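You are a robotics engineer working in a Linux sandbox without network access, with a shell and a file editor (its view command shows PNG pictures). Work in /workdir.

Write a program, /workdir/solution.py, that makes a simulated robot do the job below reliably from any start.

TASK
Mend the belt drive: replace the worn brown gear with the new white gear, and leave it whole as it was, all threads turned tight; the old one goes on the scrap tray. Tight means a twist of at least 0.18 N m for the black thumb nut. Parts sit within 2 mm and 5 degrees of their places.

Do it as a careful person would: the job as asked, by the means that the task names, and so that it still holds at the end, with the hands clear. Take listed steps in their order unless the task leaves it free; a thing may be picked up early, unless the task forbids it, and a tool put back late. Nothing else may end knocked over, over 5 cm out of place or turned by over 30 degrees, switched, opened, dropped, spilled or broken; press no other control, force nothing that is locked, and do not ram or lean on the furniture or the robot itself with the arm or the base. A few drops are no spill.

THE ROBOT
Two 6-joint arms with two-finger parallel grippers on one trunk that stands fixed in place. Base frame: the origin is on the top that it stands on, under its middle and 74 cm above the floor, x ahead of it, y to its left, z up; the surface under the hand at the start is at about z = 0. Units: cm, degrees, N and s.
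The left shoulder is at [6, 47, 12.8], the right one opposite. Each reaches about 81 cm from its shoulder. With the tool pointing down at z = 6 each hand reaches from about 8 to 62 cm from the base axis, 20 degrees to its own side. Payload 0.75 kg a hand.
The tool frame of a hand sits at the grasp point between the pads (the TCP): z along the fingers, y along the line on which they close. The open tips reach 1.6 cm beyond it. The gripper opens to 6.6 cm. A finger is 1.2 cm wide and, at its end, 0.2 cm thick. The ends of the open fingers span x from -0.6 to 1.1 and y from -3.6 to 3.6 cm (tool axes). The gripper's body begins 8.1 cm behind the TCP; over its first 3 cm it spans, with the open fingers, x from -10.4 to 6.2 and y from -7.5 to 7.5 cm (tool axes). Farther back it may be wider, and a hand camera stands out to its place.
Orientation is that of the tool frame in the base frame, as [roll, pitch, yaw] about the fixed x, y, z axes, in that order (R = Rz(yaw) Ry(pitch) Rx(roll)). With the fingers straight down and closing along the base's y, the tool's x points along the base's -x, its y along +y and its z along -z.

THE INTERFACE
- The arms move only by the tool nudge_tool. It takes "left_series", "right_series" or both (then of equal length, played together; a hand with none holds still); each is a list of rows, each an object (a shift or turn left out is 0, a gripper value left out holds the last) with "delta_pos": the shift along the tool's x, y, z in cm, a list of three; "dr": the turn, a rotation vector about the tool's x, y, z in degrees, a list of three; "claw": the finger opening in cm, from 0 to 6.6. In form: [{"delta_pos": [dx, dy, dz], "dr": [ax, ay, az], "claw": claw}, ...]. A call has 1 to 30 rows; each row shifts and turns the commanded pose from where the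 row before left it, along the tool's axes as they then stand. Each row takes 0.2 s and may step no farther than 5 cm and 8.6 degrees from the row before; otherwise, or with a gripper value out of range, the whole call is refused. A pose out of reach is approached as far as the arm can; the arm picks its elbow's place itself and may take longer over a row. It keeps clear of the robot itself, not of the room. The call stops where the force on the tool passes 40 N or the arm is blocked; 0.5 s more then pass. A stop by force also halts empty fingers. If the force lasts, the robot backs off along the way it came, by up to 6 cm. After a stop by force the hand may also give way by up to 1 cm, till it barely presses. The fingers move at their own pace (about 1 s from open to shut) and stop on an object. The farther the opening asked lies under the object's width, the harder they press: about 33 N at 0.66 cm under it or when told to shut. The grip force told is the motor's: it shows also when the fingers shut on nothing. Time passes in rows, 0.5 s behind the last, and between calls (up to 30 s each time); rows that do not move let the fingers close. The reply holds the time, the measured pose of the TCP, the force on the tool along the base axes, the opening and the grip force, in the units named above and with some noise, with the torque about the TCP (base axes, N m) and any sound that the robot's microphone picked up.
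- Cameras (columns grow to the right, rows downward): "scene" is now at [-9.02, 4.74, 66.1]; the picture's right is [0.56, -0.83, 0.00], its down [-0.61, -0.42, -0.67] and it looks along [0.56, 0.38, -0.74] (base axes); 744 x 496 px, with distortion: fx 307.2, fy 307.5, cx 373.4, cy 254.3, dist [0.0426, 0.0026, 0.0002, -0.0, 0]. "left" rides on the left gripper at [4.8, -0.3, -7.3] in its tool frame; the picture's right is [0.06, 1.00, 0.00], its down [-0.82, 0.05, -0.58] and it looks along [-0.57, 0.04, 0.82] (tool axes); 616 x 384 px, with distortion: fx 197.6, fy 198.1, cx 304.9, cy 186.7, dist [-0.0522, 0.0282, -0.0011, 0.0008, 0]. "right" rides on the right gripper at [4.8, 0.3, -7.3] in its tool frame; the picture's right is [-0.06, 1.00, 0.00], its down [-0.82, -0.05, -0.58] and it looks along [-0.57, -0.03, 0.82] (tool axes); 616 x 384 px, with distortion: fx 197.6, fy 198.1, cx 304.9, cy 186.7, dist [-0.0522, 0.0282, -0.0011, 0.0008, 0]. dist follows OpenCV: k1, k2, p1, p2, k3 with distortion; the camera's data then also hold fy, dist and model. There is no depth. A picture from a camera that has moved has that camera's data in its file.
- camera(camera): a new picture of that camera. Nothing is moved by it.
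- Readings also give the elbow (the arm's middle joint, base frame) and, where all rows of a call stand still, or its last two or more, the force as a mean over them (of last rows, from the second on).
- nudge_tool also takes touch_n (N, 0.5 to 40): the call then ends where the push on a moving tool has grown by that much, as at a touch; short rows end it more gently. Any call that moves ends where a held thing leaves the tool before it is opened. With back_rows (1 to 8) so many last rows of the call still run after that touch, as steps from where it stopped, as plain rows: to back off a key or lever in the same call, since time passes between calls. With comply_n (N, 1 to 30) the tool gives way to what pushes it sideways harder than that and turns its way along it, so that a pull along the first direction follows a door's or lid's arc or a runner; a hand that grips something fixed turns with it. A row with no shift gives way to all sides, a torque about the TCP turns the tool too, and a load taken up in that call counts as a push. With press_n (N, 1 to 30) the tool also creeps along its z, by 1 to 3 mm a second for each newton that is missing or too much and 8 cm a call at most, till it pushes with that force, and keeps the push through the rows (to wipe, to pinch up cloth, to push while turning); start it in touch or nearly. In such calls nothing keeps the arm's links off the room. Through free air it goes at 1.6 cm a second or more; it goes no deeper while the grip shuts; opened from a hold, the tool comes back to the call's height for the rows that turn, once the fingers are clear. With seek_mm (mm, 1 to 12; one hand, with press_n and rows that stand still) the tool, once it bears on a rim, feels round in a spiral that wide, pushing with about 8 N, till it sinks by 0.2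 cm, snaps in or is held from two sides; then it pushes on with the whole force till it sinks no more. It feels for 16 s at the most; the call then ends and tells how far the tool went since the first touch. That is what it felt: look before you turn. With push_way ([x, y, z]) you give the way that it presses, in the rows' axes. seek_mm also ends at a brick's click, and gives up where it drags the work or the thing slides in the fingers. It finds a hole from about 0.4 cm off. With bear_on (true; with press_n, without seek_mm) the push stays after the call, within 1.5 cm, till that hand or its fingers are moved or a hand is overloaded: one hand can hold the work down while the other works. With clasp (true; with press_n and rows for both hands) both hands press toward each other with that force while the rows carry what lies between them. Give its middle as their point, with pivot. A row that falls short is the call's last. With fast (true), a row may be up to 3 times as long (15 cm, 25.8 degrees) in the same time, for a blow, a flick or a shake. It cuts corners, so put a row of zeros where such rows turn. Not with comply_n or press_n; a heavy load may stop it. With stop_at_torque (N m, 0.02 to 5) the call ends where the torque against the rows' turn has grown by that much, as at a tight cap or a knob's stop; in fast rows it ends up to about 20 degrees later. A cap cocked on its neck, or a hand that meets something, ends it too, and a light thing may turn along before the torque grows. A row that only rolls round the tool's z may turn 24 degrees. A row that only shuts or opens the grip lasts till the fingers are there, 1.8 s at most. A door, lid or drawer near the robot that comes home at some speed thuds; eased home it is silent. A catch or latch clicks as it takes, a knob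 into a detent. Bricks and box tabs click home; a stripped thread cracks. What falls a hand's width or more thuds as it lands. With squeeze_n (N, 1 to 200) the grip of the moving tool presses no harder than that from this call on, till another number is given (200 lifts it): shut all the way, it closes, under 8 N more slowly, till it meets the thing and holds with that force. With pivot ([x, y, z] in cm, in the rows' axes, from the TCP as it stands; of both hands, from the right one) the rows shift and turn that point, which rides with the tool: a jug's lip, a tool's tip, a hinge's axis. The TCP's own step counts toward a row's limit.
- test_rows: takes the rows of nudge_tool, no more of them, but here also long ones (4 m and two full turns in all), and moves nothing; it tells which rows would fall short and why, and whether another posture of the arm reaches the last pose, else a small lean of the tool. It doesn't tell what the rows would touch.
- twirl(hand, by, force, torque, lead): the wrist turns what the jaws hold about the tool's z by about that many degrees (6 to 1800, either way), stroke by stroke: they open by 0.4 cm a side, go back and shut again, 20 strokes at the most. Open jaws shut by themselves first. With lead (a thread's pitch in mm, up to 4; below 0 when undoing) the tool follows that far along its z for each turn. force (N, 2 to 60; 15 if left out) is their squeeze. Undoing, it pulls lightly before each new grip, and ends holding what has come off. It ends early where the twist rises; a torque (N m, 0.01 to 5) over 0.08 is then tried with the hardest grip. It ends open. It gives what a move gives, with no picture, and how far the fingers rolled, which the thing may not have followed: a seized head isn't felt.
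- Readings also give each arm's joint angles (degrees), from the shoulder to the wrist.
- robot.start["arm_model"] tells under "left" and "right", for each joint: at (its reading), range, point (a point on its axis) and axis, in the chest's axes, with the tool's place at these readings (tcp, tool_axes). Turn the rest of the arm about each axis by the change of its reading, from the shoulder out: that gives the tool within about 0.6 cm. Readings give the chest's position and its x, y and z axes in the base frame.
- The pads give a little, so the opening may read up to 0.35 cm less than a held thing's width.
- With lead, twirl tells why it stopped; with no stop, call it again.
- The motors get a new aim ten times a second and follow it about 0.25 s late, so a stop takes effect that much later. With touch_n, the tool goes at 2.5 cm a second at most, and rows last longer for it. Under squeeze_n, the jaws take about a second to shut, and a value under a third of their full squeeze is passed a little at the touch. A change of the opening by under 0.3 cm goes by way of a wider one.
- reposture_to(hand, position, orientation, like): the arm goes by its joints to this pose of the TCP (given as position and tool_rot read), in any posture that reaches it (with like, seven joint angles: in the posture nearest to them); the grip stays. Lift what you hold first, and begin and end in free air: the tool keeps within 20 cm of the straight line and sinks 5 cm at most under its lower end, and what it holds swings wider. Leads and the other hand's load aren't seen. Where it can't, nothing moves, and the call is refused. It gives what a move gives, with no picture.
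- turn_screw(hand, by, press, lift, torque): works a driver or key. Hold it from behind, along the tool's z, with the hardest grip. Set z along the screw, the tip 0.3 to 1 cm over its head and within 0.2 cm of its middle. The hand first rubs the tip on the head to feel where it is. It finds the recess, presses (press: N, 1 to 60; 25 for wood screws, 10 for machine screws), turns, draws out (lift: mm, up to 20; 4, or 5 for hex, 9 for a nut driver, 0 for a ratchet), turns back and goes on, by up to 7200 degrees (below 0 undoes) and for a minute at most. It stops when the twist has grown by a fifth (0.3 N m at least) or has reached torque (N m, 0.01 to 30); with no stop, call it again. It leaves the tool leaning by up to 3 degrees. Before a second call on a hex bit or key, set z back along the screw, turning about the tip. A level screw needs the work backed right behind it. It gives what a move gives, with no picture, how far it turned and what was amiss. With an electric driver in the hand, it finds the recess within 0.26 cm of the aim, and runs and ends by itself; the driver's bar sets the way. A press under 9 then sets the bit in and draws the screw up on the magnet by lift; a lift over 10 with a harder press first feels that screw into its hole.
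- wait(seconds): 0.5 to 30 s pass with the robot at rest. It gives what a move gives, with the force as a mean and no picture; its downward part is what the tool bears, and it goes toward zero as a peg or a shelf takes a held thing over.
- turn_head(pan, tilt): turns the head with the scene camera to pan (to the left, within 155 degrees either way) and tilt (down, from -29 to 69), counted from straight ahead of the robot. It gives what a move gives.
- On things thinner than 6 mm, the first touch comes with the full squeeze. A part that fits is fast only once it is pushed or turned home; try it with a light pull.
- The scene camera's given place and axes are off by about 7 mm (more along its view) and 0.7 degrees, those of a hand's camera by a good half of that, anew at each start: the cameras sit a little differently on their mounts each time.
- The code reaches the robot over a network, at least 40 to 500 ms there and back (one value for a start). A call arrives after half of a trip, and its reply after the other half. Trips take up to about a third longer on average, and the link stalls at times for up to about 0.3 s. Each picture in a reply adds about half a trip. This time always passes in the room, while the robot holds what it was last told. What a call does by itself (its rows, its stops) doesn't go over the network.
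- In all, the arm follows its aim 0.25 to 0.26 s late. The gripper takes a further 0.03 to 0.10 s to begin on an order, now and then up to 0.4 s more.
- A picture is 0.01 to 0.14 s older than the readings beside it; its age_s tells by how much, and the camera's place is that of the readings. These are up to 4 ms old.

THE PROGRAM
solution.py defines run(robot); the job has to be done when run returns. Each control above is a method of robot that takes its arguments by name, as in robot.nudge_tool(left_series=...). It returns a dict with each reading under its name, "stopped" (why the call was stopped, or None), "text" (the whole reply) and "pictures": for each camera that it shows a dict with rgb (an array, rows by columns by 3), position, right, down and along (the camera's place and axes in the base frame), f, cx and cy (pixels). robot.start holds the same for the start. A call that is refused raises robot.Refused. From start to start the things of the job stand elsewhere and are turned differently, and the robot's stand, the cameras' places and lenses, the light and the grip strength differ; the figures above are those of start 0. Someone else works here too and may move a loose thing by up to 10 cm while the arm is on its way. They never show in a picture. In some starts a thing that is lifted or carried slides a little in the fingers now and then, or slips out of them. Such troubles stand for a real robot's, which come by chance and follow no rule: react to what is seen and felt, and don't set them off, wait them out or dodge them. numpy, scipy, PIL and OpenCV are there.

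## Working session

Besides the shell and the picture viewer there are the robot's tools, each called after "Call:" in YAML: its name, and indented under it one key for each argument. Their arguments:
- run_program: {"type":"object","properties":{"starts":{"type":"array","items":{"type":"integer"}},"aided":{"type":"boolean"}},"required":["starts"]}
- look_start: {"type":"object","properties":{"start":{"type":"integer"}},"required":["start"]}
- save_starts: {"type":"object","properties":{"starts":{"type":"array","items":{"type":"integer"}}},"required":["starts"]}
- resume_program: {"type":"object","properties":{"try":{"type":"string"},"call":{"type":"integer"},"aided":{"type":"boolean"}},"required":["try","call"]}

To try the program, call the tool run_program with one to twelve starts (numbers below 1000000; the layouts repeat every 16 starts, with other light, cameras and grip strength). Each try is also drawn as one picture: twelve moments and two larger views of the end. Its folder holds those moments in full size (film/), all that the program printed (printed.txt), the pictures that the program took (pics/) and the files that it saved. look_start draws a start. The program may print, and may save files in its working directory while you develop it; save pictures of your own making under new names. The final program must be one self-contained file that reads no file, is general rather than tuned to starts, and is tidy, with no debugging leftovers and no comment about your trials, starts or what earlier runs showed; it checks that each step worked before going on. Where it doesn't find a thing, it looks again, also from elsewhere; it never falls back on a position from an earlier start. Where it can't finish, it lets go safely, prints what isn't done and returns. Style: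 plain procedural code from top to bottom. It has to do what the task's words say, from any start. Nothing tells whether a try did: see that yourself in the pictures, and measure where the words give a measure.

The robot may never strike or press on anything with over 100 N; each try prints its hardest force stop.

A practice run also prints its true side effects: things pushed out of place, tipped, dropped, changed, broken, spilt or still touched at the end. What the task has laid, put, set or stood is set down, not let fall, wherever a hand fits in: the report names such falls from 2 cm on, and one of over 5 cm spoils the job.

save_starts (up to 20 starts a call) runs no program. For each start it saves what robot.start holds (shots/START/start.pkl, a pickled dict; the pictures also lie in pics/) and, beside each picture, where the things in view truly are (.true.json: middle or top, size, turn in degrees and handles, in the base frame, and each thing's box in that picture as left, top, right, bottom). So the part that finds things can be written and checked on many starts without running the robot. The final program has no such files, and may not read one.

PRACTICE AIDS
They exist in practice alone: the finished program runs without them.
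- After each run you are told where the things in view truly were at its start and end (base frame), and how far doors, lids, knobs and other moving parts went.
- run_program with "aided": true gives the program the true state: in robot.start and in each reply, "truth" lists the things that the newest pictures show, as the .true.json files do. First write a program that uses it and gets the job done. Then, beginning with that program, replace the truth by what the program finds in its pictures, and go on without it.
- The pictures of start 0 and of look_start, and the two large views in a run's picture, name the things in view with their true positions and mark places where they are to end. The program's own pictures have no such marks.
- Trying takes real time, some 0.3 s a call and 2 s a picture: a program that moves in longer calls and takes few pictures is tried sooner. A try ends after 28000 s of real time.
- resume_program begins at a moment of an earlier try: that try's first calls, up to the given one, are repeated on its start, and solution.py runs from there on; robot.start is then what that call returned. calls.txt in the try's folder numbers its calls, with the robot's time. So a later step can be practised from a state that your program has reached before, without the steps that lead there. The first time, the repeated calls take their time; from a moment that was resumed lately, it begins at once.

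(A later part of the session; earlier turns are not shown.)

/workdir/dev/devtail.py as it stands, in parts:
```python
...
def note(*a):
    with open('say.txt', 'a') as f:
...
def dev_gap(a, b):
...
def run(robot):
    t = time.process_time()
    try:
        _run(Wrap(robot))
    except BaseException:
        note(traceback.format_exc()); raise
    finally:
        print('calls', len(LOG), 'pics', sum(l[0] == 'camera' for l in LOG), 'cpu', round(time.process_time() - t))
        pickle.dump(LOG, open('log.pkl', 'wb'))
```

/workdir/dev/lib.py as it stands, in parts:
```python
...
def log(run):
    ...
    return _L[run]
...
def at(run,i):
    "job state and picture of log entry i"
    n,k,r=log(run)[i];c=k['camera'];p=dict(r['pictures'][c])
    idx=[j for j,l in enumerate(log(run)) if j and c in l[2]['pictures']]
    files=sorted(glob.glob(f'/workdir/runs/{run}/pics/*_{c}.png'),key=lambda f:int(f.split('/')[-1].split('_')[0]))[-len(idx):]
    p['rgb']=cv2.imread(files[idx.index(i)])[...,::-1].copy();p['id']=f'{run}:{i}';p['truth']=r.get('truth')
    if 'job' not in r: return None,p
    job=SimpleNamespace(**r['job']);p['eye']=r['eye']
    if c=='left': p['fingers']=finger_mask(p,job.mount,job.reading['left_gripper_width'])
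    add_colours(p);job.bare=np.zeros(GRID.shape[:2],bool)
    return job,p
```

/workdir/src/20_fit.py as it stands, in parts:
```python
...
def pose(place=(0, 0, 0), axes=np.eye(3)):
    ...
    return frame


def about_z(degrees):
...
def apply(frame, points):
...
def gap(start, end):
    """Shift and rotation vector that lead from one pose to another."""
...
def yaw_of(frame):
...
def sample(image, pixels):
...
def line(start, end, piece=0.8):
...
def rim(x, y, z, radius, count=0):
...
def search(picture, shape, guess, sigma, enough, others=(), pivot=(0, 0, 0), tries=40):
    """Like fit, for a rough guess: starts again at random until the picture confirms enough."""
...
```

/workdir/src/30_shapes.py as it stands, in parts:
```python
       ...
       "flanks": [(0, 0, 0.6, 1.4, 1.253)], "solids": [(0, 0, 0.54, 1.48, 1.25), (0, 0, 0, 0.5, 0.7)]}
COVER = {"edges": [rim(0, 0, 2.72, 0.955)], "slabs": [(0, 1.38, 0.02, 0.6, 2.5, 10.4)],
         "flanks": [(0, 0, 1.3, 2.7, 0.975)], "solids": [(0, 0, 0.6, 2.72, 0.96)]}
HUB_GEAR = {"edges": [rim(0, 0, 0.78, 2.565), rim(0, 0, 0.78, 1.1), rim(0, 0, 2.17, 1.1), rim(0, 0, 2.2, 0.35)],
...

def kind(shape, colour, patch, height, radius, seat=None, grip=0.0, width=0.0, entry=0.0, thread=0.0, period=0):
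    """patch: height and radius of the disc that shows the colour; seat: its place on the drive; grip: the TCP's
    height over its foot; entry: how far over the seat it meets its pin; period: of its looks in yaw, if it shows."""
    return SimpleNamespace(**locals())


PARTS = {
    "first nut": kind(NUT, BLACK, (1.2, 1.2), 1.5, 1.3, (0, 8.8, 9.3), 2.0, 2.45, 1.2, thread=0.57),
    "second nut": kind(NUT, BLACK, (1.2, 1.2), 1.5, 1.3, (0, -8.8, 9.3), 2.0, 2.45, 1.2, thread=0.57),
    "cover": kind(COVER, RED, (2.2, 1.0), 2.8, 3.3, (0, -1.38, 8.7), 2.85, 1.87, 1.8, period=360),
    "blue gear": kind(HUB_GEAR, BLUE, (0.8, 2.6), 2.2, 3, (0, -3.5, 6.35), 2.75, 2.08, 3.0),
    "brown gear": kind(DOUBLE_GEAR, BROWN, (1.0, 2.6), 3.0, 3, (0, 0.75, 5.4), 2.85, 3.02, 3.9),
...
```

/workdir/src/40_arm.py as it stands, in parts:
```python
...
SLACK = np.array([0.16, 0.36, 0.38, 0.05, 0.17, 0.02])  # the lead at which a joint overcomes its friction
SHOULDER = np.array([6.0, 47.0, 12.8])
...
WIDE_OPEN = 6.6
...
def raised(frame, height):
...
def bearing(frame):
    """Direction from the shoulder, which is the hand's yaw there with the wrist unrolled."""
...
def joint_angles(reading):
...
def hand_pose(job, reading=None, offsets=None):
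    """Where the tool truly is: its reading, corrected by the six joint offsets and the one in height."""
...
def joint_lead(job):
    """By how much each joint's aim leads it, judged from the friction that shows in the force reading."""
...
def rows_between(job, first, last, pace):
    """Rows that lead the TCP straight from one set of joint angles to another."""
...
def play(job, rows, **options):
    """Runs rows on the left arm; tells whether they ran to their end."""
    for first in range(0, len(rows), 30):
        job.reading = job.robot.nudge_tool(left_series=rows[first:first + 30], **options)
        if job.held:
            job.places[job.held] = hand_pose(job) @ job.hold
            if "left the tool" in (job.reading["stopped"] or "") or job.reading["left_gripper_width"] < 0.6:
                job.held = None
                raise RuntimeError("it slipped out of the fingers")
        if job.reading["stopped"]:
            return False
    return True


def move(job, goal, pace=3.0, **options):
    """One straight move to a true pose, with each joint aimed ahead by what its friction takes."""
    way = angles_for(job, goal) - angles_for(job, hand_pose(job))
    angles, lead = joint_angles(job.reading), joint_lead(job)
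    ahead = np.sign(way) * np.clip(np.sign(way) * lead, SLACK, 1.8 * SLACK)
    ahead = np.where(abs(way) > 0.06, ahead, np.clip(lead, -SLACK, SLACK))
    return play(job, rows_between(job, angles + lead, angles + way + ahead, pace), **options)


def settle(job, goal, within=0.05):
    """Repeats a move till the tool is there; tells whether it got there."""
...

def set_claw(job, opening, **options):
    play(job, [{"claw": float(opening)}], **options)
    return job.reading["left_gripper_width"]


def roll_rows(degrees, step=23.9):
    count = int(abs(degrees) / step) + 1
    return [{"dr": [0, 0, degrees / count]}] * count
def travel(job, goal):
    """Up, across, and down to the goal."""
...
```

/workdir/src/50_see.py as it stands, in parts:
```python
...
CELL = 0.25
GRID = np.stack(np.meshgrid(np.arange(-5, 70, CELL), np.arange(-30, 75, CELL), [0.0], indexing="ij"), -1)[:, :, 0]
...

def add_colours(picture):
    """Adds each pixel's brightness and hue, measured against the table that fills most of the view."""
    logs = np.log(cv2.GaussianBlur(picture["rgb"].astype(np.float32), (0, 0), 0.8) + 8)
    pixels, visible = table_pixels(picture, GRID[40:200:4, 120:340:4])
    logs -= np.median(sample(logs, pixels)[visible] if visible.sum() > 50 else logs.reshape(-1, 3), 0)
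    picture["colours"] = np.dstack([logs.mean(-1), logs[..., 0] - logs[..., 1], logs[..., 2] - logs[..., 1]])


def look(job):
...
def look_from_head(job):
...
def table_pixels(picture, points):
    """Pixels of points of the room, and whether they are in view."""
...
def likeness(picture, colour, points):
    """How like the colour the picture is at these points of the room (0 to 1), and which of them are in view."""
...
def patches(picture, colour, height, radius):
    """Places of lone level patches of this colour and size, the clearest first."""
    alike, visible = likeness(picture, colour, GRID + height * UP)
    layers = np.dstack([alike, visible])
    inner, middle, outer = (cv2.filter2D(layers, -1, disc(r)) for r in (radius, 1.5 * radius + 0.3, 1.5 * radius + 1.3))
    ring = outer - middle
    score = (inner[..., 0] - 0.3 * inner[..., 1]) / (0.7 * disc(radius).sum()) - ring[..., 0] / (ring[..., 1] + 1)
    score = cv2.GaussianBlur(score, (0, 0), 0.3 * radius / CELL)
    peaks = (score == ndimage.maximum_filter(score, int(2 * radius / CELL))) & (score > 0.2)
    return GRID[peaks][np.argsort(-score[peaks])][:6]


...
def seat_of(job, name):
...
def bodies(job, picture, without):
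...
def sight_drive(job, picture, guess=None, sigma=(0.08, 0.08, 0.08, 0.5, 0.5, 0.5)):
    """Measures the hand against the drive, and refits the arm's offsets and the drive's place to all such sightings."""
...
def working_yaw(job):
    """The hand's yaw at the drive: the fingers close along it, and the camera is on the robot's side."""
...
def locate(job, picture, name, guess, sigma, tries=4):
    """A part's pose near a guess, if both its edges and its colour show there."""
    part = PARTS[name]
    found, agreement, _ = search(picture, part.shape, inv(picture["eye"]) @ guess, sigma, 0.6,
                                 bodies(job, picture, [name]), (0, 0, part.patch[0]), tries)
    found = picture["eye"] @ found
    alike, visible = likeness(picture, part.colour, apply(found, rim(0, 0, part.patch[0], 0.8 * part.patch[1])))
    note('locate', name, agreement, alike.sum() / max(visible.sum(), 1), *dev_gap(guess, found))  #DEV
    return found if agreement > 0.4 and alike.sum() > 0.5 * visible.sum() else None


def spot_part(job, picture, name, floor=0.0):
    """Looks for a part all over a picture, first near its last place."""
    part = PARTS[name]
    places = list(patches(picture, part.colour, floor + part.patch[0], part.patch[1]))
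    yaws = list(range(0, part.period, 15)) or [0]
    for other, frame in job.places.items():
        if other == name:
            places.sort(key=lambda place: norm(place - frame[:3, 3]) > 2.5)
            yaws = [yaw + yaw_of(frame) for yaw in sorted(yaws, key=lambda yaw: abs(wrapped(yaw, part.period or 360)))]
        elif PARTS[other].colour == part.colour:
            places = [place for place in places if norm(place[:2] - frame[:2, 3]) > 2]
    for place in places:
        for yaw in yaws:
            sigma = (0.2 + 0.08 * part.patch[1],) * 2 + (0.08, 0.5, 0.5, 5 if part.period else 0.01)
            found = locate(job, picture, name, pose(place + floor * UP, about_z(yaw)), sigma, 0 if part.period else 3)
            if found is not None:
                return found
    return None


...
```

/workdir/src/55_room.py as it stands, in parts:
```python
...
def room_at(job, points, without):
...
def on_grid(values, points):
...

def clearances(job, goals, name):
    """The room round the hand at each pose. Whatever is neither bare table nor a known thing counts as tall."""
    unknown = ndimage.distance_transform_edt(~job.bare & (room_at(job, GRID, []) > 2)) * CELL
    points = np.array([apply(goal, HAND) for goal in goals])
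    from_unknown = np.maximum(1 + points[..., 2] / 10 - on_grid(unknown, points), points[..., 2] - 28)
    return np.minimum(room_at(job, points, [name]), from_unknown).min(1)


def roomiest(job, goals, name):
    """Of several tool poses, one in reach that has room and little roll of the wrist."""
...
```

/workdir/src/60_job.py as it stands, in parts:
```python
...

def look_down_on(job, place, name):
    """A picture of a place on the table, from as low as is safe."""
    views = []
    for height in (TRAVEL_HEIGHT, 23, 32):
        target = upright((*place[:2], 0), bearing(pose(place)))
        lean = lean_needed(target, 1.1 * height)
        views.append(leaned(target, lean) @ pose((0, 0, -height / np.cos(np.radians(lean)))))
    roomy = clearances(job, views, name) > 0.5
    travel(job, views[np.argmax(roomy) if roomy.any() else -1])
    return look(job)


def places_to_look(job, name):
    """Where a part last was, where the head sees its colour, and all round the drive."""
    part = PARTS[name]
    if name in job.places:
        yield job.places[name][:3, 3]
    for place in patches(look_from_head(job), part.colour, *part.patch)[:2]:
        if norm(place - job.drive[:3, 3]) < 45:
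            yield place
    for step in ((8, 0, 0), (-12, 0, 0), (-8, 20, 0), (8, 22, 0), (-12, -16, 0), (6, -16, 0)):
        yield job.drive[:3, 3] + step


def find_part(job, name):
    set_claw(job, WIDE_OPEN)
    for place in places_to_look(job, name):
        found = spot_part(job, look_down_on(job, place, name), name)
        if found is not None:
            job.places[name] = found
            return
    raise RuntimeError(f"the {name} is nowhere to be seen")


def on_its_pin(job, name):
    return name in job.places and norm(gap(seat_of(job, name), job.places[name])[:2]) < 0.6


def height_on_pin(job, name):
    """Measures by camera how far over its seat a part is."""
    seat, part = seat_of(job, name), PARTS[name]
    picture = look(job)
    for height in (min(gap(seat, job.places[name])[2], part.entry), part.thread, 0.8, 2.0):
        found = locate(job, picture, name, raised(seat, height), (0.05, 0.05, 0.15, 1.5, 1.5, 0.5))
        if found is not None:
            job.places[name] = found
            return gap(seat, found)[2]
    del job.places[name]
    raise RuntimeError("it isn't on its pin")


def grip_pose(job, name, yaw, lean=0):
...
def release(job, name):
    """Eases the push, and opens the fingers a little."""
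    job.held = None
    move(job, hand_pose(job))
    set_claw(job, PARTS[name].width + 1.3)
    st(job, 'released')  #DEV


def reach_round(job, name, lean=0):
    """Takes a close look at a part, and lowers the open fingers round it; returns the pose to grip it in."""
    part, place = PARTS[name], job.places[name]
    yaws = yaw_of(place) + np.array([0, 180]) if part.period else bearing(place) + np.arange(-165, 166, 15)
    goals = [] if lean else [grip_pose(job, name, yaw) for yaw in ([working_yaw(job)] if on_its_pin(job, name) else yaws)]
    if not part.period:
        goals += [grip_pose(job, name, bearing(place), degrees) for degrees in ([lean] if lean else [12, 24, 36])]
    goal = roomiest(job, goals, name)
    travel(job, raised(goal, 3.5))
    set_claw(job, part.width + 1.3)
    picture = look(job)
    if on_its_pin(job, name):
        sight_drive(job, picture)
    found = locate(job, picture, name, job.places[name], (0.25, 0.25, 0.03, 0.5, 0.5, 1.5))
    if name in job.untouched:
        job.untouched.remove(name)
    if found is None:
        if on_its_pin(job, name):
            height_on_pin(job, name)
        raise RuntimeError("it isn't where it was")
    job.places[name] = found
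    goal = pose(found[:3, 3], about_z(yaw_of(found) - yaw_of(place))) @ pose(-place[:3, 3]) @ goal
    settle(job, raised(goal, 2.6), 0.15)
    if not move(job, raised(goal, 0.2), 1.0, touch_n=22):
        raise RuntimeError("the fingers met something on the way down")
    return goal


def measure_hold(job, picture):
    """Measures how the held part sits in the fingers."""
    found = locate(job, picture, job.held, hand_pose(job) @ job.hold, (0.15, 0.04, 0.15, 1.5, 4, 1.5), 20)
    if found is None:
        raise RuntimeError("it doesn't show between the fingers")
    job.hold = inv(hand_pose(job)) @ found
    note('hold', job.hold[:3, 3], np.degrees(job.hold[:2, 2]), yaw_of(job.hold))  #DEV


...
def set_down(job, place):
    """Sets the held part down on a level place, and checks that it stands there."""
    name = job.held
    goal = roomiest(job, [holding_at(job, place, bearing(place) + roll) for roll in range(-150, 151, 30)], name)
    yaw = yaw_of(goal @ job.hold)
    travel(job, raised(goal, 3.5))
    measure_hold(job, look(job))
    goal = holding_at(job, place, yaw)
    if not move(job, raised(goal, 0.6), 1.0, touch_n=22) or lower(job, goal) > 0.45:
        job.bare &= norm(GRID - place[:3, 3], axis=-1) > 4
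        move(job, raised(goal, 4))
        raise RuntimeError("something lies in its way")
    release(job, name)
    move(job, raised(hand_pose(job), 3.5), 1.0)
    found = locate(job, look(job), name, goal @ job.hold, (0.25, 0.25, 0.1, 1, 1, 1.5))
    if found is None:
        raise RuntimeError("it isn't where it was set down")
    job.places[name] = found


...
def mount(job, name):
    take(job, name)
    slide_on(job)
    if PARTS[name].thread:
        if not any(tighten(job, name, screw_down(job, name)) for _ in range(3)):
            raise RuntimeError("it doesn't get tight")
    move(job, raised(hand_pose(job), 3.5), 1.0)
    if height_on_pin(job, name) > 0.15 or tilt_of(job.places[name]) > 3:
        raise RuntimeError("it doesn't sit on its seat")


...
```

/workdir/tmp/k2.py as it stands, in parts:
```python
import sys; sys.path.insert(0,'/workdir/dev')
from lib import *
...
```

View /workdir/tmp/v.png

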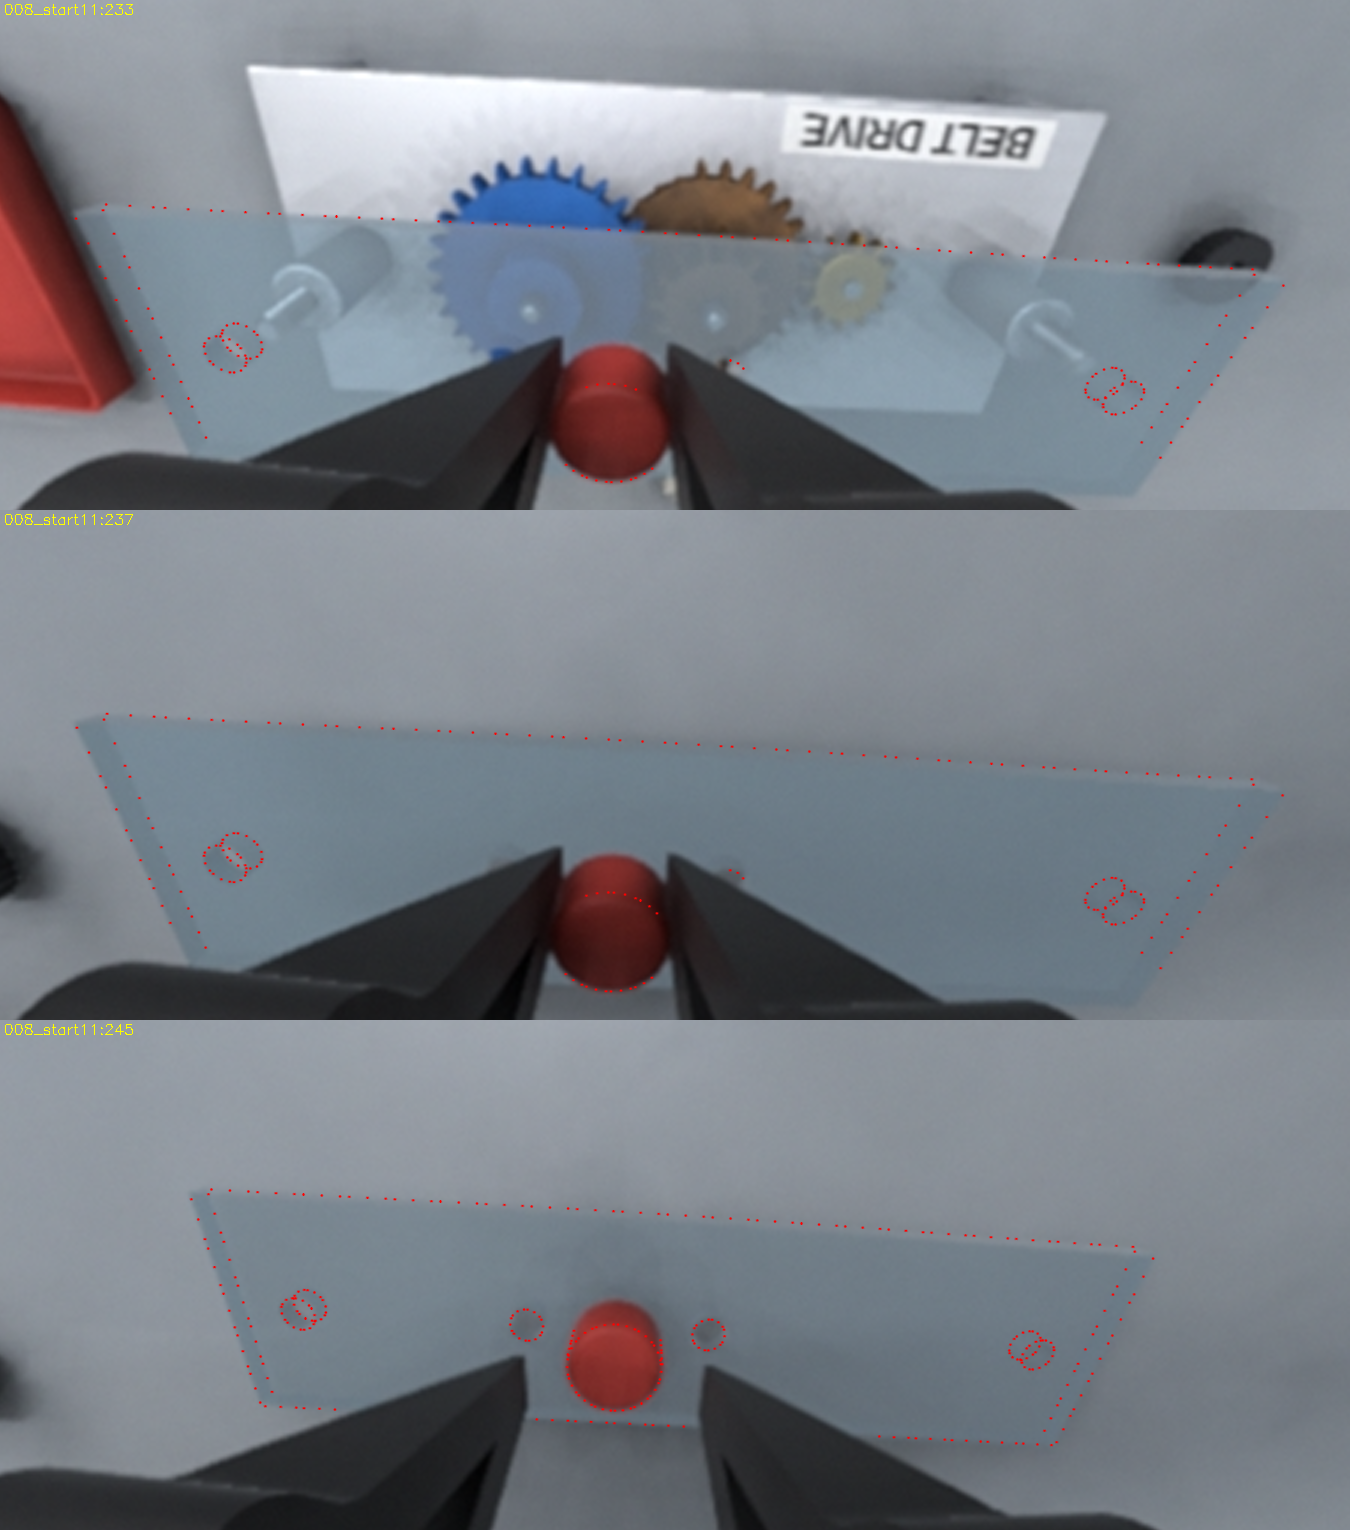

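```bash
cd /workdir && cat > dev/ed.py <<'E'
def sub(f,a,b):
    f='/workdir/src/'+f;s=open(f).read(); assert a in s,(f,a); open(f,'w').write(s.replace(a,b))
def fun(f,name,new):
    "replace the top-level function name"
    import re
    f='/workdir/src/'+f;s=open(f).read();a=s.index('\ndef '+name+'(')+1;m=re.search(r'\n\n\n',s[a:]);b=a+m.start()+1 if m else len(s)
    new=new.strip('\n')
    open(f,'w').write(s[:a]+new+'\n'+s[b:] if new else s[:a-2]+s[b:])
E
python3 - <<'E'
import sys;sys.path.insert(0,'/workdir/dev')
from ed import *
sub('30_shapes.py','''COVER = {"edges": [rim(0, 0, 2.72, 0.955)], "slabs": [(0, 1.38, 0.02, 0.6, 2.5, 10.4)],
''','''COVER = {"edges": [rim(0, 0, 2.72, 0.955)] + [line((-2.5, y, 0.02), (2.5, y, 0.02), 1) for y in (-9.02, 11.78)],
         "slabs": [(0, 1.38, 0.02, 0.6, 2.5, 10.4)],
''')
sub('30_shapes.py','thread=0.0, period=0):','thread=0.0, period=0, least=0.45):')
sub('30_shapes.py','period=360)','period=360, least=0.33)')
sub('40_arm.py','''    ahead = np.sign(way) * np.clip(np.sign(way) * lead, SLACK, 1.8 * SLACK)
    ahead = np.where(abs(way) > 0.06, ahead, np.clip(lead, -SLACK, SLACK))
''','''    ahead = np.sign(way) * np.clip(np.sign(way) * lead, SLACK, 1.8 * SLACK) * (abs(way) > 0.06)
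''')
fun('40_arm.py','set_claw','''
def set_claw(job, opening, **options):
    """Eases every joint's aim back to where the joint stands, and moves the fingers; returns their opening."""
    angles = joint_angles(job.reading)
    play(job, rows_between(job, angles + joint_lead(job), angles, 3) + [{"claw": float(opening)}], **options)
    return job.reading["left_gripper_width"]
''')
fun('50_see.py','add_colours','''
def add_colours(job, picture, camera):
    """Adds each pixel's brightness and hue, measured against the table, which fills most of a camera's first view."""
    logs = np.log(cv2.GaussianBlur(picture["rgb"].astype(np.float32), (0, 0), 0.8) + 8)
    if camera not in job.table_colour:
        pixels, visible = table_pixels(picture, GRID[40:200:4, 120:340:4])
        job.table_colour[camera] = np.median(sample(logs, pixels)[visible], 0)
    logs -= job.table_colour[camera]
    picture["colours"] = np.dstack([logs.mean(-1), logs[..., 0] - logs[..., 1], logs[..., 2] - logs[..., 1]])
''')
s=open('/workdir/src/50_see.py').read()
s=s.replace('    add_colours(picture)','    add_colours(job, picture, "left")',1).replace('    add_colours(picture)','    add_colours(job, picture, "scene")',1)
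open('/workdir/src/50_see.py','w').write(s)
sub('90_run.py','bare=np','table_colour={}, bare=np')
fun('50_see.py','locate','''
def match(job, picture, name, guess, sigma, tries):
    """How well a part's edges show near a guess (0 if its colour doesn't), and its pose."""
    part = PARTS[name]
    sigma = sigma if part.period else (*sigma[:5], 0.01)
    found, agreement, _ = search(picture, part.shape, inv(picture["eye"]) @ guess, sigma, 0.6,
                                 bodies(job, picture, [name]), (0, 0, part.patch[0]), tries)
    found = picture["eye"] @ found
    alike, visible = likeness(picture, part.colour, apply(found, rim(0, 0, part.patch[0], 0.8 * part.patch[1])))
    note('match', name, agreement, alike.sum() / max(visible.sum(), 1), found[:3, 3], *dev_gap(guess, found))  #DEV
    return agreement * (alike.sum() > 0.4 * visible.sum()), found


def locate(job, picture, name, guess, sigma, tries=4):
    """Measures a part near a guess and notes its pose; tells whether it showed there."""
    agreement, found = match(job, picture, name, guess, sigma, tries)
    if agreement > PARTS[name].least:
        job.places[name] = found
    return agreement > PARTS[name].least
''')
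fun('50_see.py','spot_part','')
sub('55_room.py','''def clearances(job, goals, name):
    """The room round the hand at each pose. Whatever is neither bare table nor a known thing counts as tall."""
    unknown = ndimage.distance_transform_edt(~job.bare & (room_at(job, GRID, []) > 2)) * CELL
''','''def depth_in_unknown(job, points):
    """How far points lie from all that is known, be it bare table or a thing of the job."""
    return on_grid(ndimage.distance_transform_edt(~job.bare & (room_at(job, GRID, []) > 2)) * CELL, points)


def clearances(job, goals, name):
    """The room round the hand at each pose; whatever is unknown counts as tall."""
''')
sub('55_room.py','on_grid(unknown, points)','depth_in_unknown(job, points)')
sub('60_job.py','def look_down_on','''def likely_places(job, picture, name):
    """Places on the table within reach where a picture shows a part's colour, other than another part's."""
    places = patches(picture, PARTS[name].colour, *PARTS[name].patch)
    places = places[(norm(places - SHOULDER, axis=1) < 75) & (depth_in_unknown(job, places) < PARTS[name].radius + 2.5)]
    for other, frame in job.places.items():
        if other != name and PARTS[other].colour == PARTS[name].colour:
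            places = places[norm(places - frame[:3, 3], axis=1) > 2]
    return places[:5]


def spot_part(job, picture, name):
    """A part's pose on the table anywhere in a picture, or None."""
    part = PARTS[name]
    sigma = (0.2 + 0.08 * part.patch[1],) * 2 + (0.1, 0.5, 0.5, 5)
    matches = [match(job, picture, name, pose(place, about_z(yaw)), sigma, 0 if part.period else 3)
               for place in likely_places(job, picture, name) for yaw in range(0, part.period or 1, 15)]
    agreement, found = max(matches, key=lambda entry: entry[0], default=(0, None))
    return found if agreement > part.least else None


def look_down_on''')
sub('50_see.py','[np.argsort(-score[peaks])][:6]','[np.argsort(-score[peaks])][:12]')
sub('60_job.py','''    part = PARTS[name]
    if name in job.places:
        yield job.places[name][:3, 3]
    for place in patches(look_from_head(job), part.colour, *part.patch)[:2]:
        if norm(place - job.drive[:3, 3]) < 45:
            yield place
''','''    if name in job.places:
        yield job.places[name][:3, 3]
    yield from likely_places(job, look_from_head(job), name)[:2]
''')
fun('60_job.py','find_part','''
def find_part(job, name):
    """Searches the table till a part shows right under the hand."""
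    set_claw(job, WIDE_OPEN)
    for place in places_to_look(job, name):
        for _ in range(3):
            found = spot_part(job, look_down_on(job, place, name), name)
            if found is None:
                break
            if norm(found[:2, 3] - place[:2]) < 1.5:
                job.places[name] = found
                return
            place = found[:3, 3]
    raise RuntimeError("it is nowhere to be seen")
''')
sub('60_job.py','''        found = locate(job, picture, name, raised(seat, height), (0.05, 0.05, 0.15, 1.5, 1.5, 0.5))
        if found is not None:
            job.places[name] = found
            return gap(seat, found)[2]
''','''        if locate(job, picture, name, raised(seat, height), (0.05, 0.05, 0.15, 1.5, 1.5, 0.5)):
            return gap(seat, job.places[name])[2]
''')
sub('60_job.py','''    """Eases the push, and opens the fingers a little."""
    job.held = None
    move(job, hand_pose(job))
''','''    job.held = None
''')
fun('60_job.py','reach_round','''
def grip_choices(job, name, lean):
    place = job.places[name]
    if lean:
        return [grip_pose(job, name, bearing(place), lean)]
    if on_its_pin(job, name):
        return [grip_pose(job, name, working_yaw(job))]
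    if PARTS[name].period:
        return [grip_pose(job, name, yaw_of(place) + turn) for turn in (0, 180)]
    return ([grip_pose(job, name, bearing(place) + roll) for roll in range(-165, 166, 15)]
            + [grip_pose(job, name, bearing(place), degrees) for degrees in (12, 24, 36)])


def reach_round(job, name, lean):
    """Takes a close look at a part, and lowers the open fingers round it; returns the pose to grip it in."""
    place, goal = job.places[name], roomiest(job, grip_choices(job, name, lean), name)
    travel(job, raised(goal, 3.5))
    set_claw(job, PARTS[name].width + 1.3)
    picture = look(job)
    if on_its_pin(job, name):
        job.untouched = [other for other in job.untouched if other != name]
        sight_drive(job, picture)
        height_on_pin(job, picture, name)
    elif not locate(job, picture, name, place, (0.25, 0.25, 0.05, 0.5, 0.5, 1.5)):
        raise RuntimeError("it isn't where it was")
    found = job.places[name]
    goal = pose(found[:3, 3], about_z(yaw_of(found) - yaw_of(place))) @ pose(-place[:3, 3]) @ goal
    settle(job, raised(goal, 2.6), 0.15)
    if not move(job, raised(goal, 0.2), 1.0, touch_n=22):
        raise RuntimeError("the fingers met something on the way down")
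    return goal
''')
fun('60_job.py','height_on_pin','''
def height_on_pin(job, picture, name):
    """Measures how far over its seat a part is."""
    seat, part, last = seat_of(job, name), PARTS[name], job.places.pop(name)
    if not part.period:
        seat = pose(seat[:3, 3], about_z(yaw_of(last)))
    for height in (min(gap(seat, last)[2], part.entry), part.thread, 0.8, 2.0):
        if locate(job, picture, name, raised(seat, height), (0.05, 0.05, 0.15, 1.5, 1.5, 0.5)):
            return gap(seat, job.places[name])[2]
    raise RuntimeError("it isn't on its pin")
''')
sub('60_job.py','    height_on_pin(job, name)\n','    height_on_pin(job, look(job), name)\n')
sub('60_job.py','if height_on_pin(job, name)','if height_on_pin(job, look(job), name)')
sub('60_job.py','''    found = locate(job, picture, job.held, hand_pose(job) @ job.hold, (0.15, 0.04, 0.15, 1.5, 4, 1.5), 20)
    if found is None:
        raise RuntimeError("it doesn't show between the fingers")
    job.hold = inv(hand_pose(job)) @ found
''','''    if not locate(job, picture, job.held, hand_pose(job) @ job.hold, (0.15, 0.04, 0.15, 1, 2.5, 1), 12):
        raise RuntimeError("it doesn't show between the fingers")
    job.hold = inv(hand_pose(job)) @ job.places[job.held]
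''')
sub('60_job.py','''    found = locate(job, look(job), name, goal @ job.hold, (0.25, 0.25, 0.1, 1, 1, 1.5))
    if found is None:
        raise RuntimeError("it isn't where it was set down")
    job.places[name] = found
''','''    if not locate(job, look(job), name, goal @ job.hold, (0.25, 0.25, 0.1, 1, 1, 1.5)):
        raise RuntimeError("it isn't where it was set down")
''')
f='/workdir/dev/lib.py';s=open(f).read().replace("add_colours(p);","job.table_colour=getattr(job,'table_colour',{});add_colours(job,p,c);");open(f,'w').write(s)
f='/workdir/dev/devtail.py';s=open(f).read().replace("note(traceback.format_exc()); raise","note(traceback.format_exc()); print('CRASH', traceback.format_exc().splitlines()[-1])");open(f,'w').write(s)
E
dev/build.sh dev
```

```text
1120 solution.py
```

Call:
run_program:
  starts: [0,5,8,11,14,10]
  aided: true

```text
start 0: the program ran to its end; ended at 754 s after 568 calls; force stops 0; side effects: none; picture: runs/009_start0/film.png
truly, at the start (base frame, cm): white gear middle [37.6, 30.7, 1.5], turned -112.0 degrees; blue gear middle [29.5, 23.5, 7.5], turned -90.0 degrees; gear cover middle [29.5, 27.0, 10.1], turned -90.0 degrees; black thumb nut middle [29.5, 35.8, 10.0], turned -90.0 degrees; black thumb nut middle [29.5, 18.2, 10.0], turned -90.0 degrees; worn brown gear middle [29.5, 27.8, 6.9], turned -90.0 degrees; scrap tray top [31.5, 0.0, 0.4], turned -93.0 degrees; feeder leaflet middle [57.4, -54.0, 13.3], turned -90.0 degrees; drive leaflet middle [56.4, 27.8, 13.3], turned -86.0 degrees; green sensor middle [26.5, -19.5, 2.8], turned -90.0 degrees; sensor stand middle [26.5, -19.5, 0.9], turned -90.0 degrees
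truly, at the end (base frame, cm): white gear middle [29.5, 27.8, 6.9], turned 65.0 degrees; blue gear middle [29.5, 23.5, 7.5], turned -90.0 degrees; gear cover middle [29.6, 27.0, 10.1], turned -90.0 degrees; black thumb nut middle [29.5, 35.8, 10.0], turned -168.0 degrees; black thumb nut middle [29.5, 18.2, 10.0], turned -144.0 degrees; worn brown gear middle [31.4, -0.1, 1.9], turned -152.0 degrees; scrap tray top [31.5, 0.0, 0.4], turned -93.0 degrees; drive leaflet middle [56.4, 27.8, 13.3], turned -86.0 degrees; feeder leaflet middle [57.4, -54.0, 13.3], turned -90.0 degrees; green sensor middle [26.5, -19.5, 2.8], turned -90.0 degrees; scrap tray middle [31.5, 0.0, 1.1], turned -93.0 degrees; sensor stand middle [26.5, -19.5, 0.9], turned -90.0 degrees
brown gear: something lies in its way
calls 569 pics 95 cpu 34

start 5: the program ran to its end; ended at 778 s after 614 calls; force stops 0; side effects: none; picture: runs/009_start5/film.png
truly, at the start (base frame, cm): white gear middle [38.9, 21.6, 1.5], turned 97.0 degrees; blue gear middle [29.5, 23.5, 7.5], turned -90.0 degrees; gear cover middle [29.5, 27.0, 10.1], turned -90.0 degrees; black thumb nut middle [29.5, 35.8, 10.0], turned -90.0 degrees; black thumb nut middle [29.5, 18.2, 10.0], turned -90.0 degrees; worn brown gear middle [29.5, 27.8, 6.9], turned -90.0 degrees; scrap tray top [31.5, 0.0, 0.4], turned -93.0 degrees; feeder leaflet middle [57.4, -54.0, 13.3], turned -90.0 degrees; drive leaflet middle [55.6, 18.2, 13.3], turned -95.0 degrees; green sensor middle [26.5, -19.5, 2.8], turned -90.0 degrees; sensor stand middle [26.5, -19.5, 0.9], turned -90.0 degrees
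truly, at the end (base frame, cm): white gear middle [29.5, 27.8, 6.9], turned -106.0 degrees; blue gear middle [29.5, 23.5, 7.5], turned -91.0 degrees; gear cover middle [29.6, 26.9, 10.1], turned -90.0 degrees; black thumb nut middle [29.5, 35.8, 10.0], turned -167.0 degrees; black thumb nut middle [29.5, 18.2, 10.0], turned -148.0 degrees; worn brown gear middle [31.2, 0.0, 1.9], turned -151.0 degrees; scrap tray top [31.5, 0.0, 0.4], turned -93.0 degrees; drive leaflet middle [55.6, 18.2, 13.3], turned -95.0 degrees; feeder leaflet middle [57.4, -54.0, 13.3], turned -90.0 degrees; green sensor middle [26.5, -19.5, 2.8], turned -90.0 degrees; scrap tray middle [31.5, 0.0, 1.1], turned -93.0 degrees; sensor stand middle [26.5, -19.5, 0.9], turned -90.0 degrees
calls 615 pics 95 cpu 37

start 8: the program ran to its end; ended at 403 s after 290 calls; force stops 0; side effects: drive gear is still touched; picture: runs/009_start8/film.png
truly, at the start (base frame, cm): white gear middle [11.7, 32.9, 1.5], turned -100.0 degrees; blue gear middle [29.5, 13.5, 7.5], turned -90.0 degrees; gear cover middle [29.5, 17.0, 10.1], turned -90.0 degrees; black thumb nut middle [29.5, 25.8, 10.0], turned -90.0 degrees; black thumb nut middle [29.5, 8.2, 10.0], turned -90.0 degrees; worn brown gear middle [29.5, 17.8, 6.9], turned -90.0 degrees; scrap tray top [31.5, -10.0, 0.4], turned -93.0 degrees; green sensor middle [26.5, -29.5, 2.8], turned -90.0 degrees; drive leaflet middle [51.0, 20.5, 13.3], turned -88.0 degrees; sensor stand middle [26.5, -29.5, 0.9], turned -90.0 degrees; feeder leaflet middle [57.4, -64.0, 13.3], turned -90.0 degrees
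truly, at the end (base frame, cm): white gear middle [29.6, 17.6, 10.7], turned -62.0 degrees; blue gear middle [18.0, 22.9, 1.1], turned -153.0 degrees; gear cover middle [7.9, 18.8, 1.4], turned -45.0 degrees; black thumb nut middle [30.0, 38.0, 0.8], turned -147.0 degrees; black thumb nut middle [18.0, 3.8, 0.8], turned 130.0 degrees; worn brown gear middle [31.7, -10.3, 1.9], turned -105.0 degrees; scrap tray top [31.5, -10.0, 0.4], turned -93.0 degrees; drive leaflet middle [51.0, 20.5, 13.3], turned -88.0 degrees; scrap tray middle [31.5, -10.0, 1.1], turned -93.0 degrees; green sensor middle [26.5, -29.5, 2.8], turned -90.0 degrees; sensor stand middle [26.5, -29.5, 0.9], turned -90.0 degrees; feeder leaflet middle [57.4, -64.0, 13.3], turned -90.0 degrees; orange bridge middle [11.0, -18.0, 1.1], turned -86.0 degrees
white gear: it doesn't show between the fingers
white gear: it doesn't show between the fingers
white gear: it doesn't show between the fingers
white gear: it doesn't show between the fingers
CRASH RuntimeError: it doesn't show between the fingers
calls 291 pics 57 cpu 21

start 11: the program ran to its end; ended at 907 s after 656 calls; force stops 0; side effects: none; picture: runs/009_start11/film.png
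truly, at the start (base frame, cm): white gear middle [49.7, 20.2, 1.5], turned -49.0 degrees; blue gear middle [39.5, 13.5, 7.5], turned -90.0 degrees; gear cover middle [39.5, 17.0, 10.1], turned -90.0 degrees; black thumb nut middle [39.5, 25.8, 10.0], turned -90.0 degrees; black thumb nut middle [39.5, 8.2, 10.0], turned -90.0 degrees; worn brown gear middle [39.5, 17.8, 6.9], turned -90.0 degrees; scrap tray top [41.5, -10.0, 0.4], turned -93.0 degrees; scrap tray middle [41.5, -10.0, 1.1], turned -93.0 degrees; orange bridge middle [21.0, -18.0, 1.1], turned -86.0 degrees; green sensor middle [36.5, -29.5, 2.8], turned -90.0 degrees; sensor stand middle [36.5, -29.5, 0.9], turned -90.0 degrees; blue pusher middle [15.0, -34.0, 2.5], turned -98.0 degrees; drive leaflet middle [65.5, 15.8, 13.3], turned -89.0 degrees
truly, at the end (base frame, cm): white gear middle [39.5, 17.8, 6.9], turned 102.0 degrees; blue gear middle [39.5, 13.5, 7.5], turned -86.0 degrees; gear cover middle [39.6, 17.0, 10.1], turned -90.0 degrees; black thumb nut middle [39.5, 25.8, 10.0], turned -160.0 degrees; black thumb nut middle [39.5, 8.2, 10.0], turned -152.0 degrees; worn brown gear middle [41.2, -10.2, 1.9], turned -107.0 degrees; scrap tray top [41.5, -10.0, 0.4], turned -93.0 degrees; green sensor middle [36.5, -29.5, 2.8], turned -90.0 degrees; blue pusher middle [15.0, -34.0, 2.5], turned -98.0 degrees; drive leaflet middle [65.5, 15.8, 13.3], turned -89.0 degrees; sensor stand middle [36.5, -29.5, 0.9], turned -90.0 degrees; orange bridge middle [21.0, -18.0, 1.1], turned -86.0 degrees; scrap tray middle [41.5, -10.0, 1.1], turned -93.0 degrees
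calls 657 pics 94 cpu 42

start 14: the program ran to its end; ended at 777 s after 582 calls; force stops 0; side effects: none; picture: runs/009_start14/film.png
truly, at the start (base frame, cm): white gear middle [12.9, 35.2, 1.5], turned -71.0 degrees; blue gear middle [34.5, 23.5, 7.5], turned -90.0 degrees; gear cover middle [34.5, 27.0, 10.1], turned -90.0 degrees; black thumb nut middle [34.5, 35.8, 10.0], turned -90.0 degrees; black thumb nut middle [34.5, 18.2, 10.0], turned -90.0 degrees; worn brown gear middle [34.5, 27.8, 6.9], turned -90.0 degrees; scrap tray top [36.5, 0.0, 0.4], turned -93.0 degrees; drive leaflet middle [55.4, 39.3, 13.3], turned -103.0 degrees; green sensor middle [31.5, -19.5, 2.8], turned -90.0 degrees; feeder leaflet middle [62.4, -54.0, 13.3], turned -90.0 degrees; sensor stand middle [31.5, -19.5, 0.9], turned -90.0 degrees; blue pusher middle [10.0, -24.0, 2.5], turned -98.0 degrees
truly, at the end (base frame, cm): white gear middle [34.5, 27.7, 6.9], turned -10.0 degrees; blue gear middle [34.5, 23.5, 7.5], turned -118.0 degrees; gear cover middle [34.5, 27.0, 10.1], turned -90.0 degrees; black thumb nut middle [34.5, 35.8, 10.0], turned -178.0 degrees; black thumb nut middle [34.5, 18.2, 10.0], turned -155.0 degrees; worn brown gear middle [36.5, 0.0, 1.9], turned -113.0 degrees; scrap tray top [36.5, 0.0, 0.4], turned -93.0 degrees; drive leaflet middle [55.4, 39.3, 13.3], turned -103.0 degrees; green sensor middle [31.5, -19.5, 2.8], turned -90.0 degrees; feeder leaflet middle [62.4, -54.0, 13.3], turned -90.0 degrees; scrap tray middle [36.5, 0.0, 1.1], turned -93.0 degrees; sensor stand middle [31.5, -19.5, 0.9], turned -90.0 degrees; blue pusher middle [10.0, -24.0, 2.5], turned -98.0 degrees
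blue gear: it isn't where it was
calls 583 pics 95 cpu 36

start 10: the program ran to its end; ended at 844 s after 680 calls; force stops 0; side effects: none; picture: runs/009_start10/film.png
truly, at the start (base frame, cm): white gear middle [28.4, 45.5, 1.5], turned -119.0 degrees; blue gear middle [39.5, 13.5, 7.5], turned -90.0 degrees; gear cover middle [39.5, 17.0, 10.1], turned -90.0 degrees; black thumb nut middle [39.5, 25.8, 10.0], turned -90.0 degrees; black thumb nut middle [39.5, 8.2, 10.0], turned -90.0 degrees; worn brown gear middle [39.5, 17.8, 6.9], turned -90.0 degrees; scrap tray top [41.5, -10.0, 0.4], turned -93.0 degrees; green sensor middle [36.5, -29.5, 2.8], turned -90.0 degrees; blue pusher middle [15.0, -34.0, 2.5], turned -98.0 degrees; sensor stand middle [36.5, -29.5, 0.9], turned -90.0 degrees; drive leaflet middle [61.0, 21.7, 13.3], turned -107.0 degrees; orange bridge middle [21.0, -18.0, 1.1], turned -86.0 degrees
truly, at the end (base frame, cm): white gear middle [39.5, 17.7, 6.9], turned -114.0 degrees; blue gear middle [39.5, 13.5, 7.5], turned -90.0 degrees; gear cover middle [39.5, 17.0, 10.1], turned -90.0 degrees; black thumb nut middle [39.5, 25.8, 10.0], turned 151.0 degrees; black thumb nut middle [39.5, 8.2, 10.0], turned 141.0 degrees; worn brown gear middle [41.2, -10.2, 1.9], turned -107.0 degrees; scrap tray top [41.5, -10.0, 0.4], turned -93.0 degrees; drive leaflet middle [61.0, 21.7, 13.3], turned -107.0 degrees; green sensor middle [36.5, -29.5, 2.8], turned -90.0 degrees; blue pusher middle [15.0, -34.0, 2.5], turned -98.0 degrees; sensor stand middle [36.5, -29.5, 0.9], turned -90.0 degrees; scrap tray middle [41.5, -10.0, 1.1], turned -93.0 degrees; orange bridge middle [21.0, -18.0, 1.1], turned -86.0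 degrees
calls 681 pics 95 cpu 41
```

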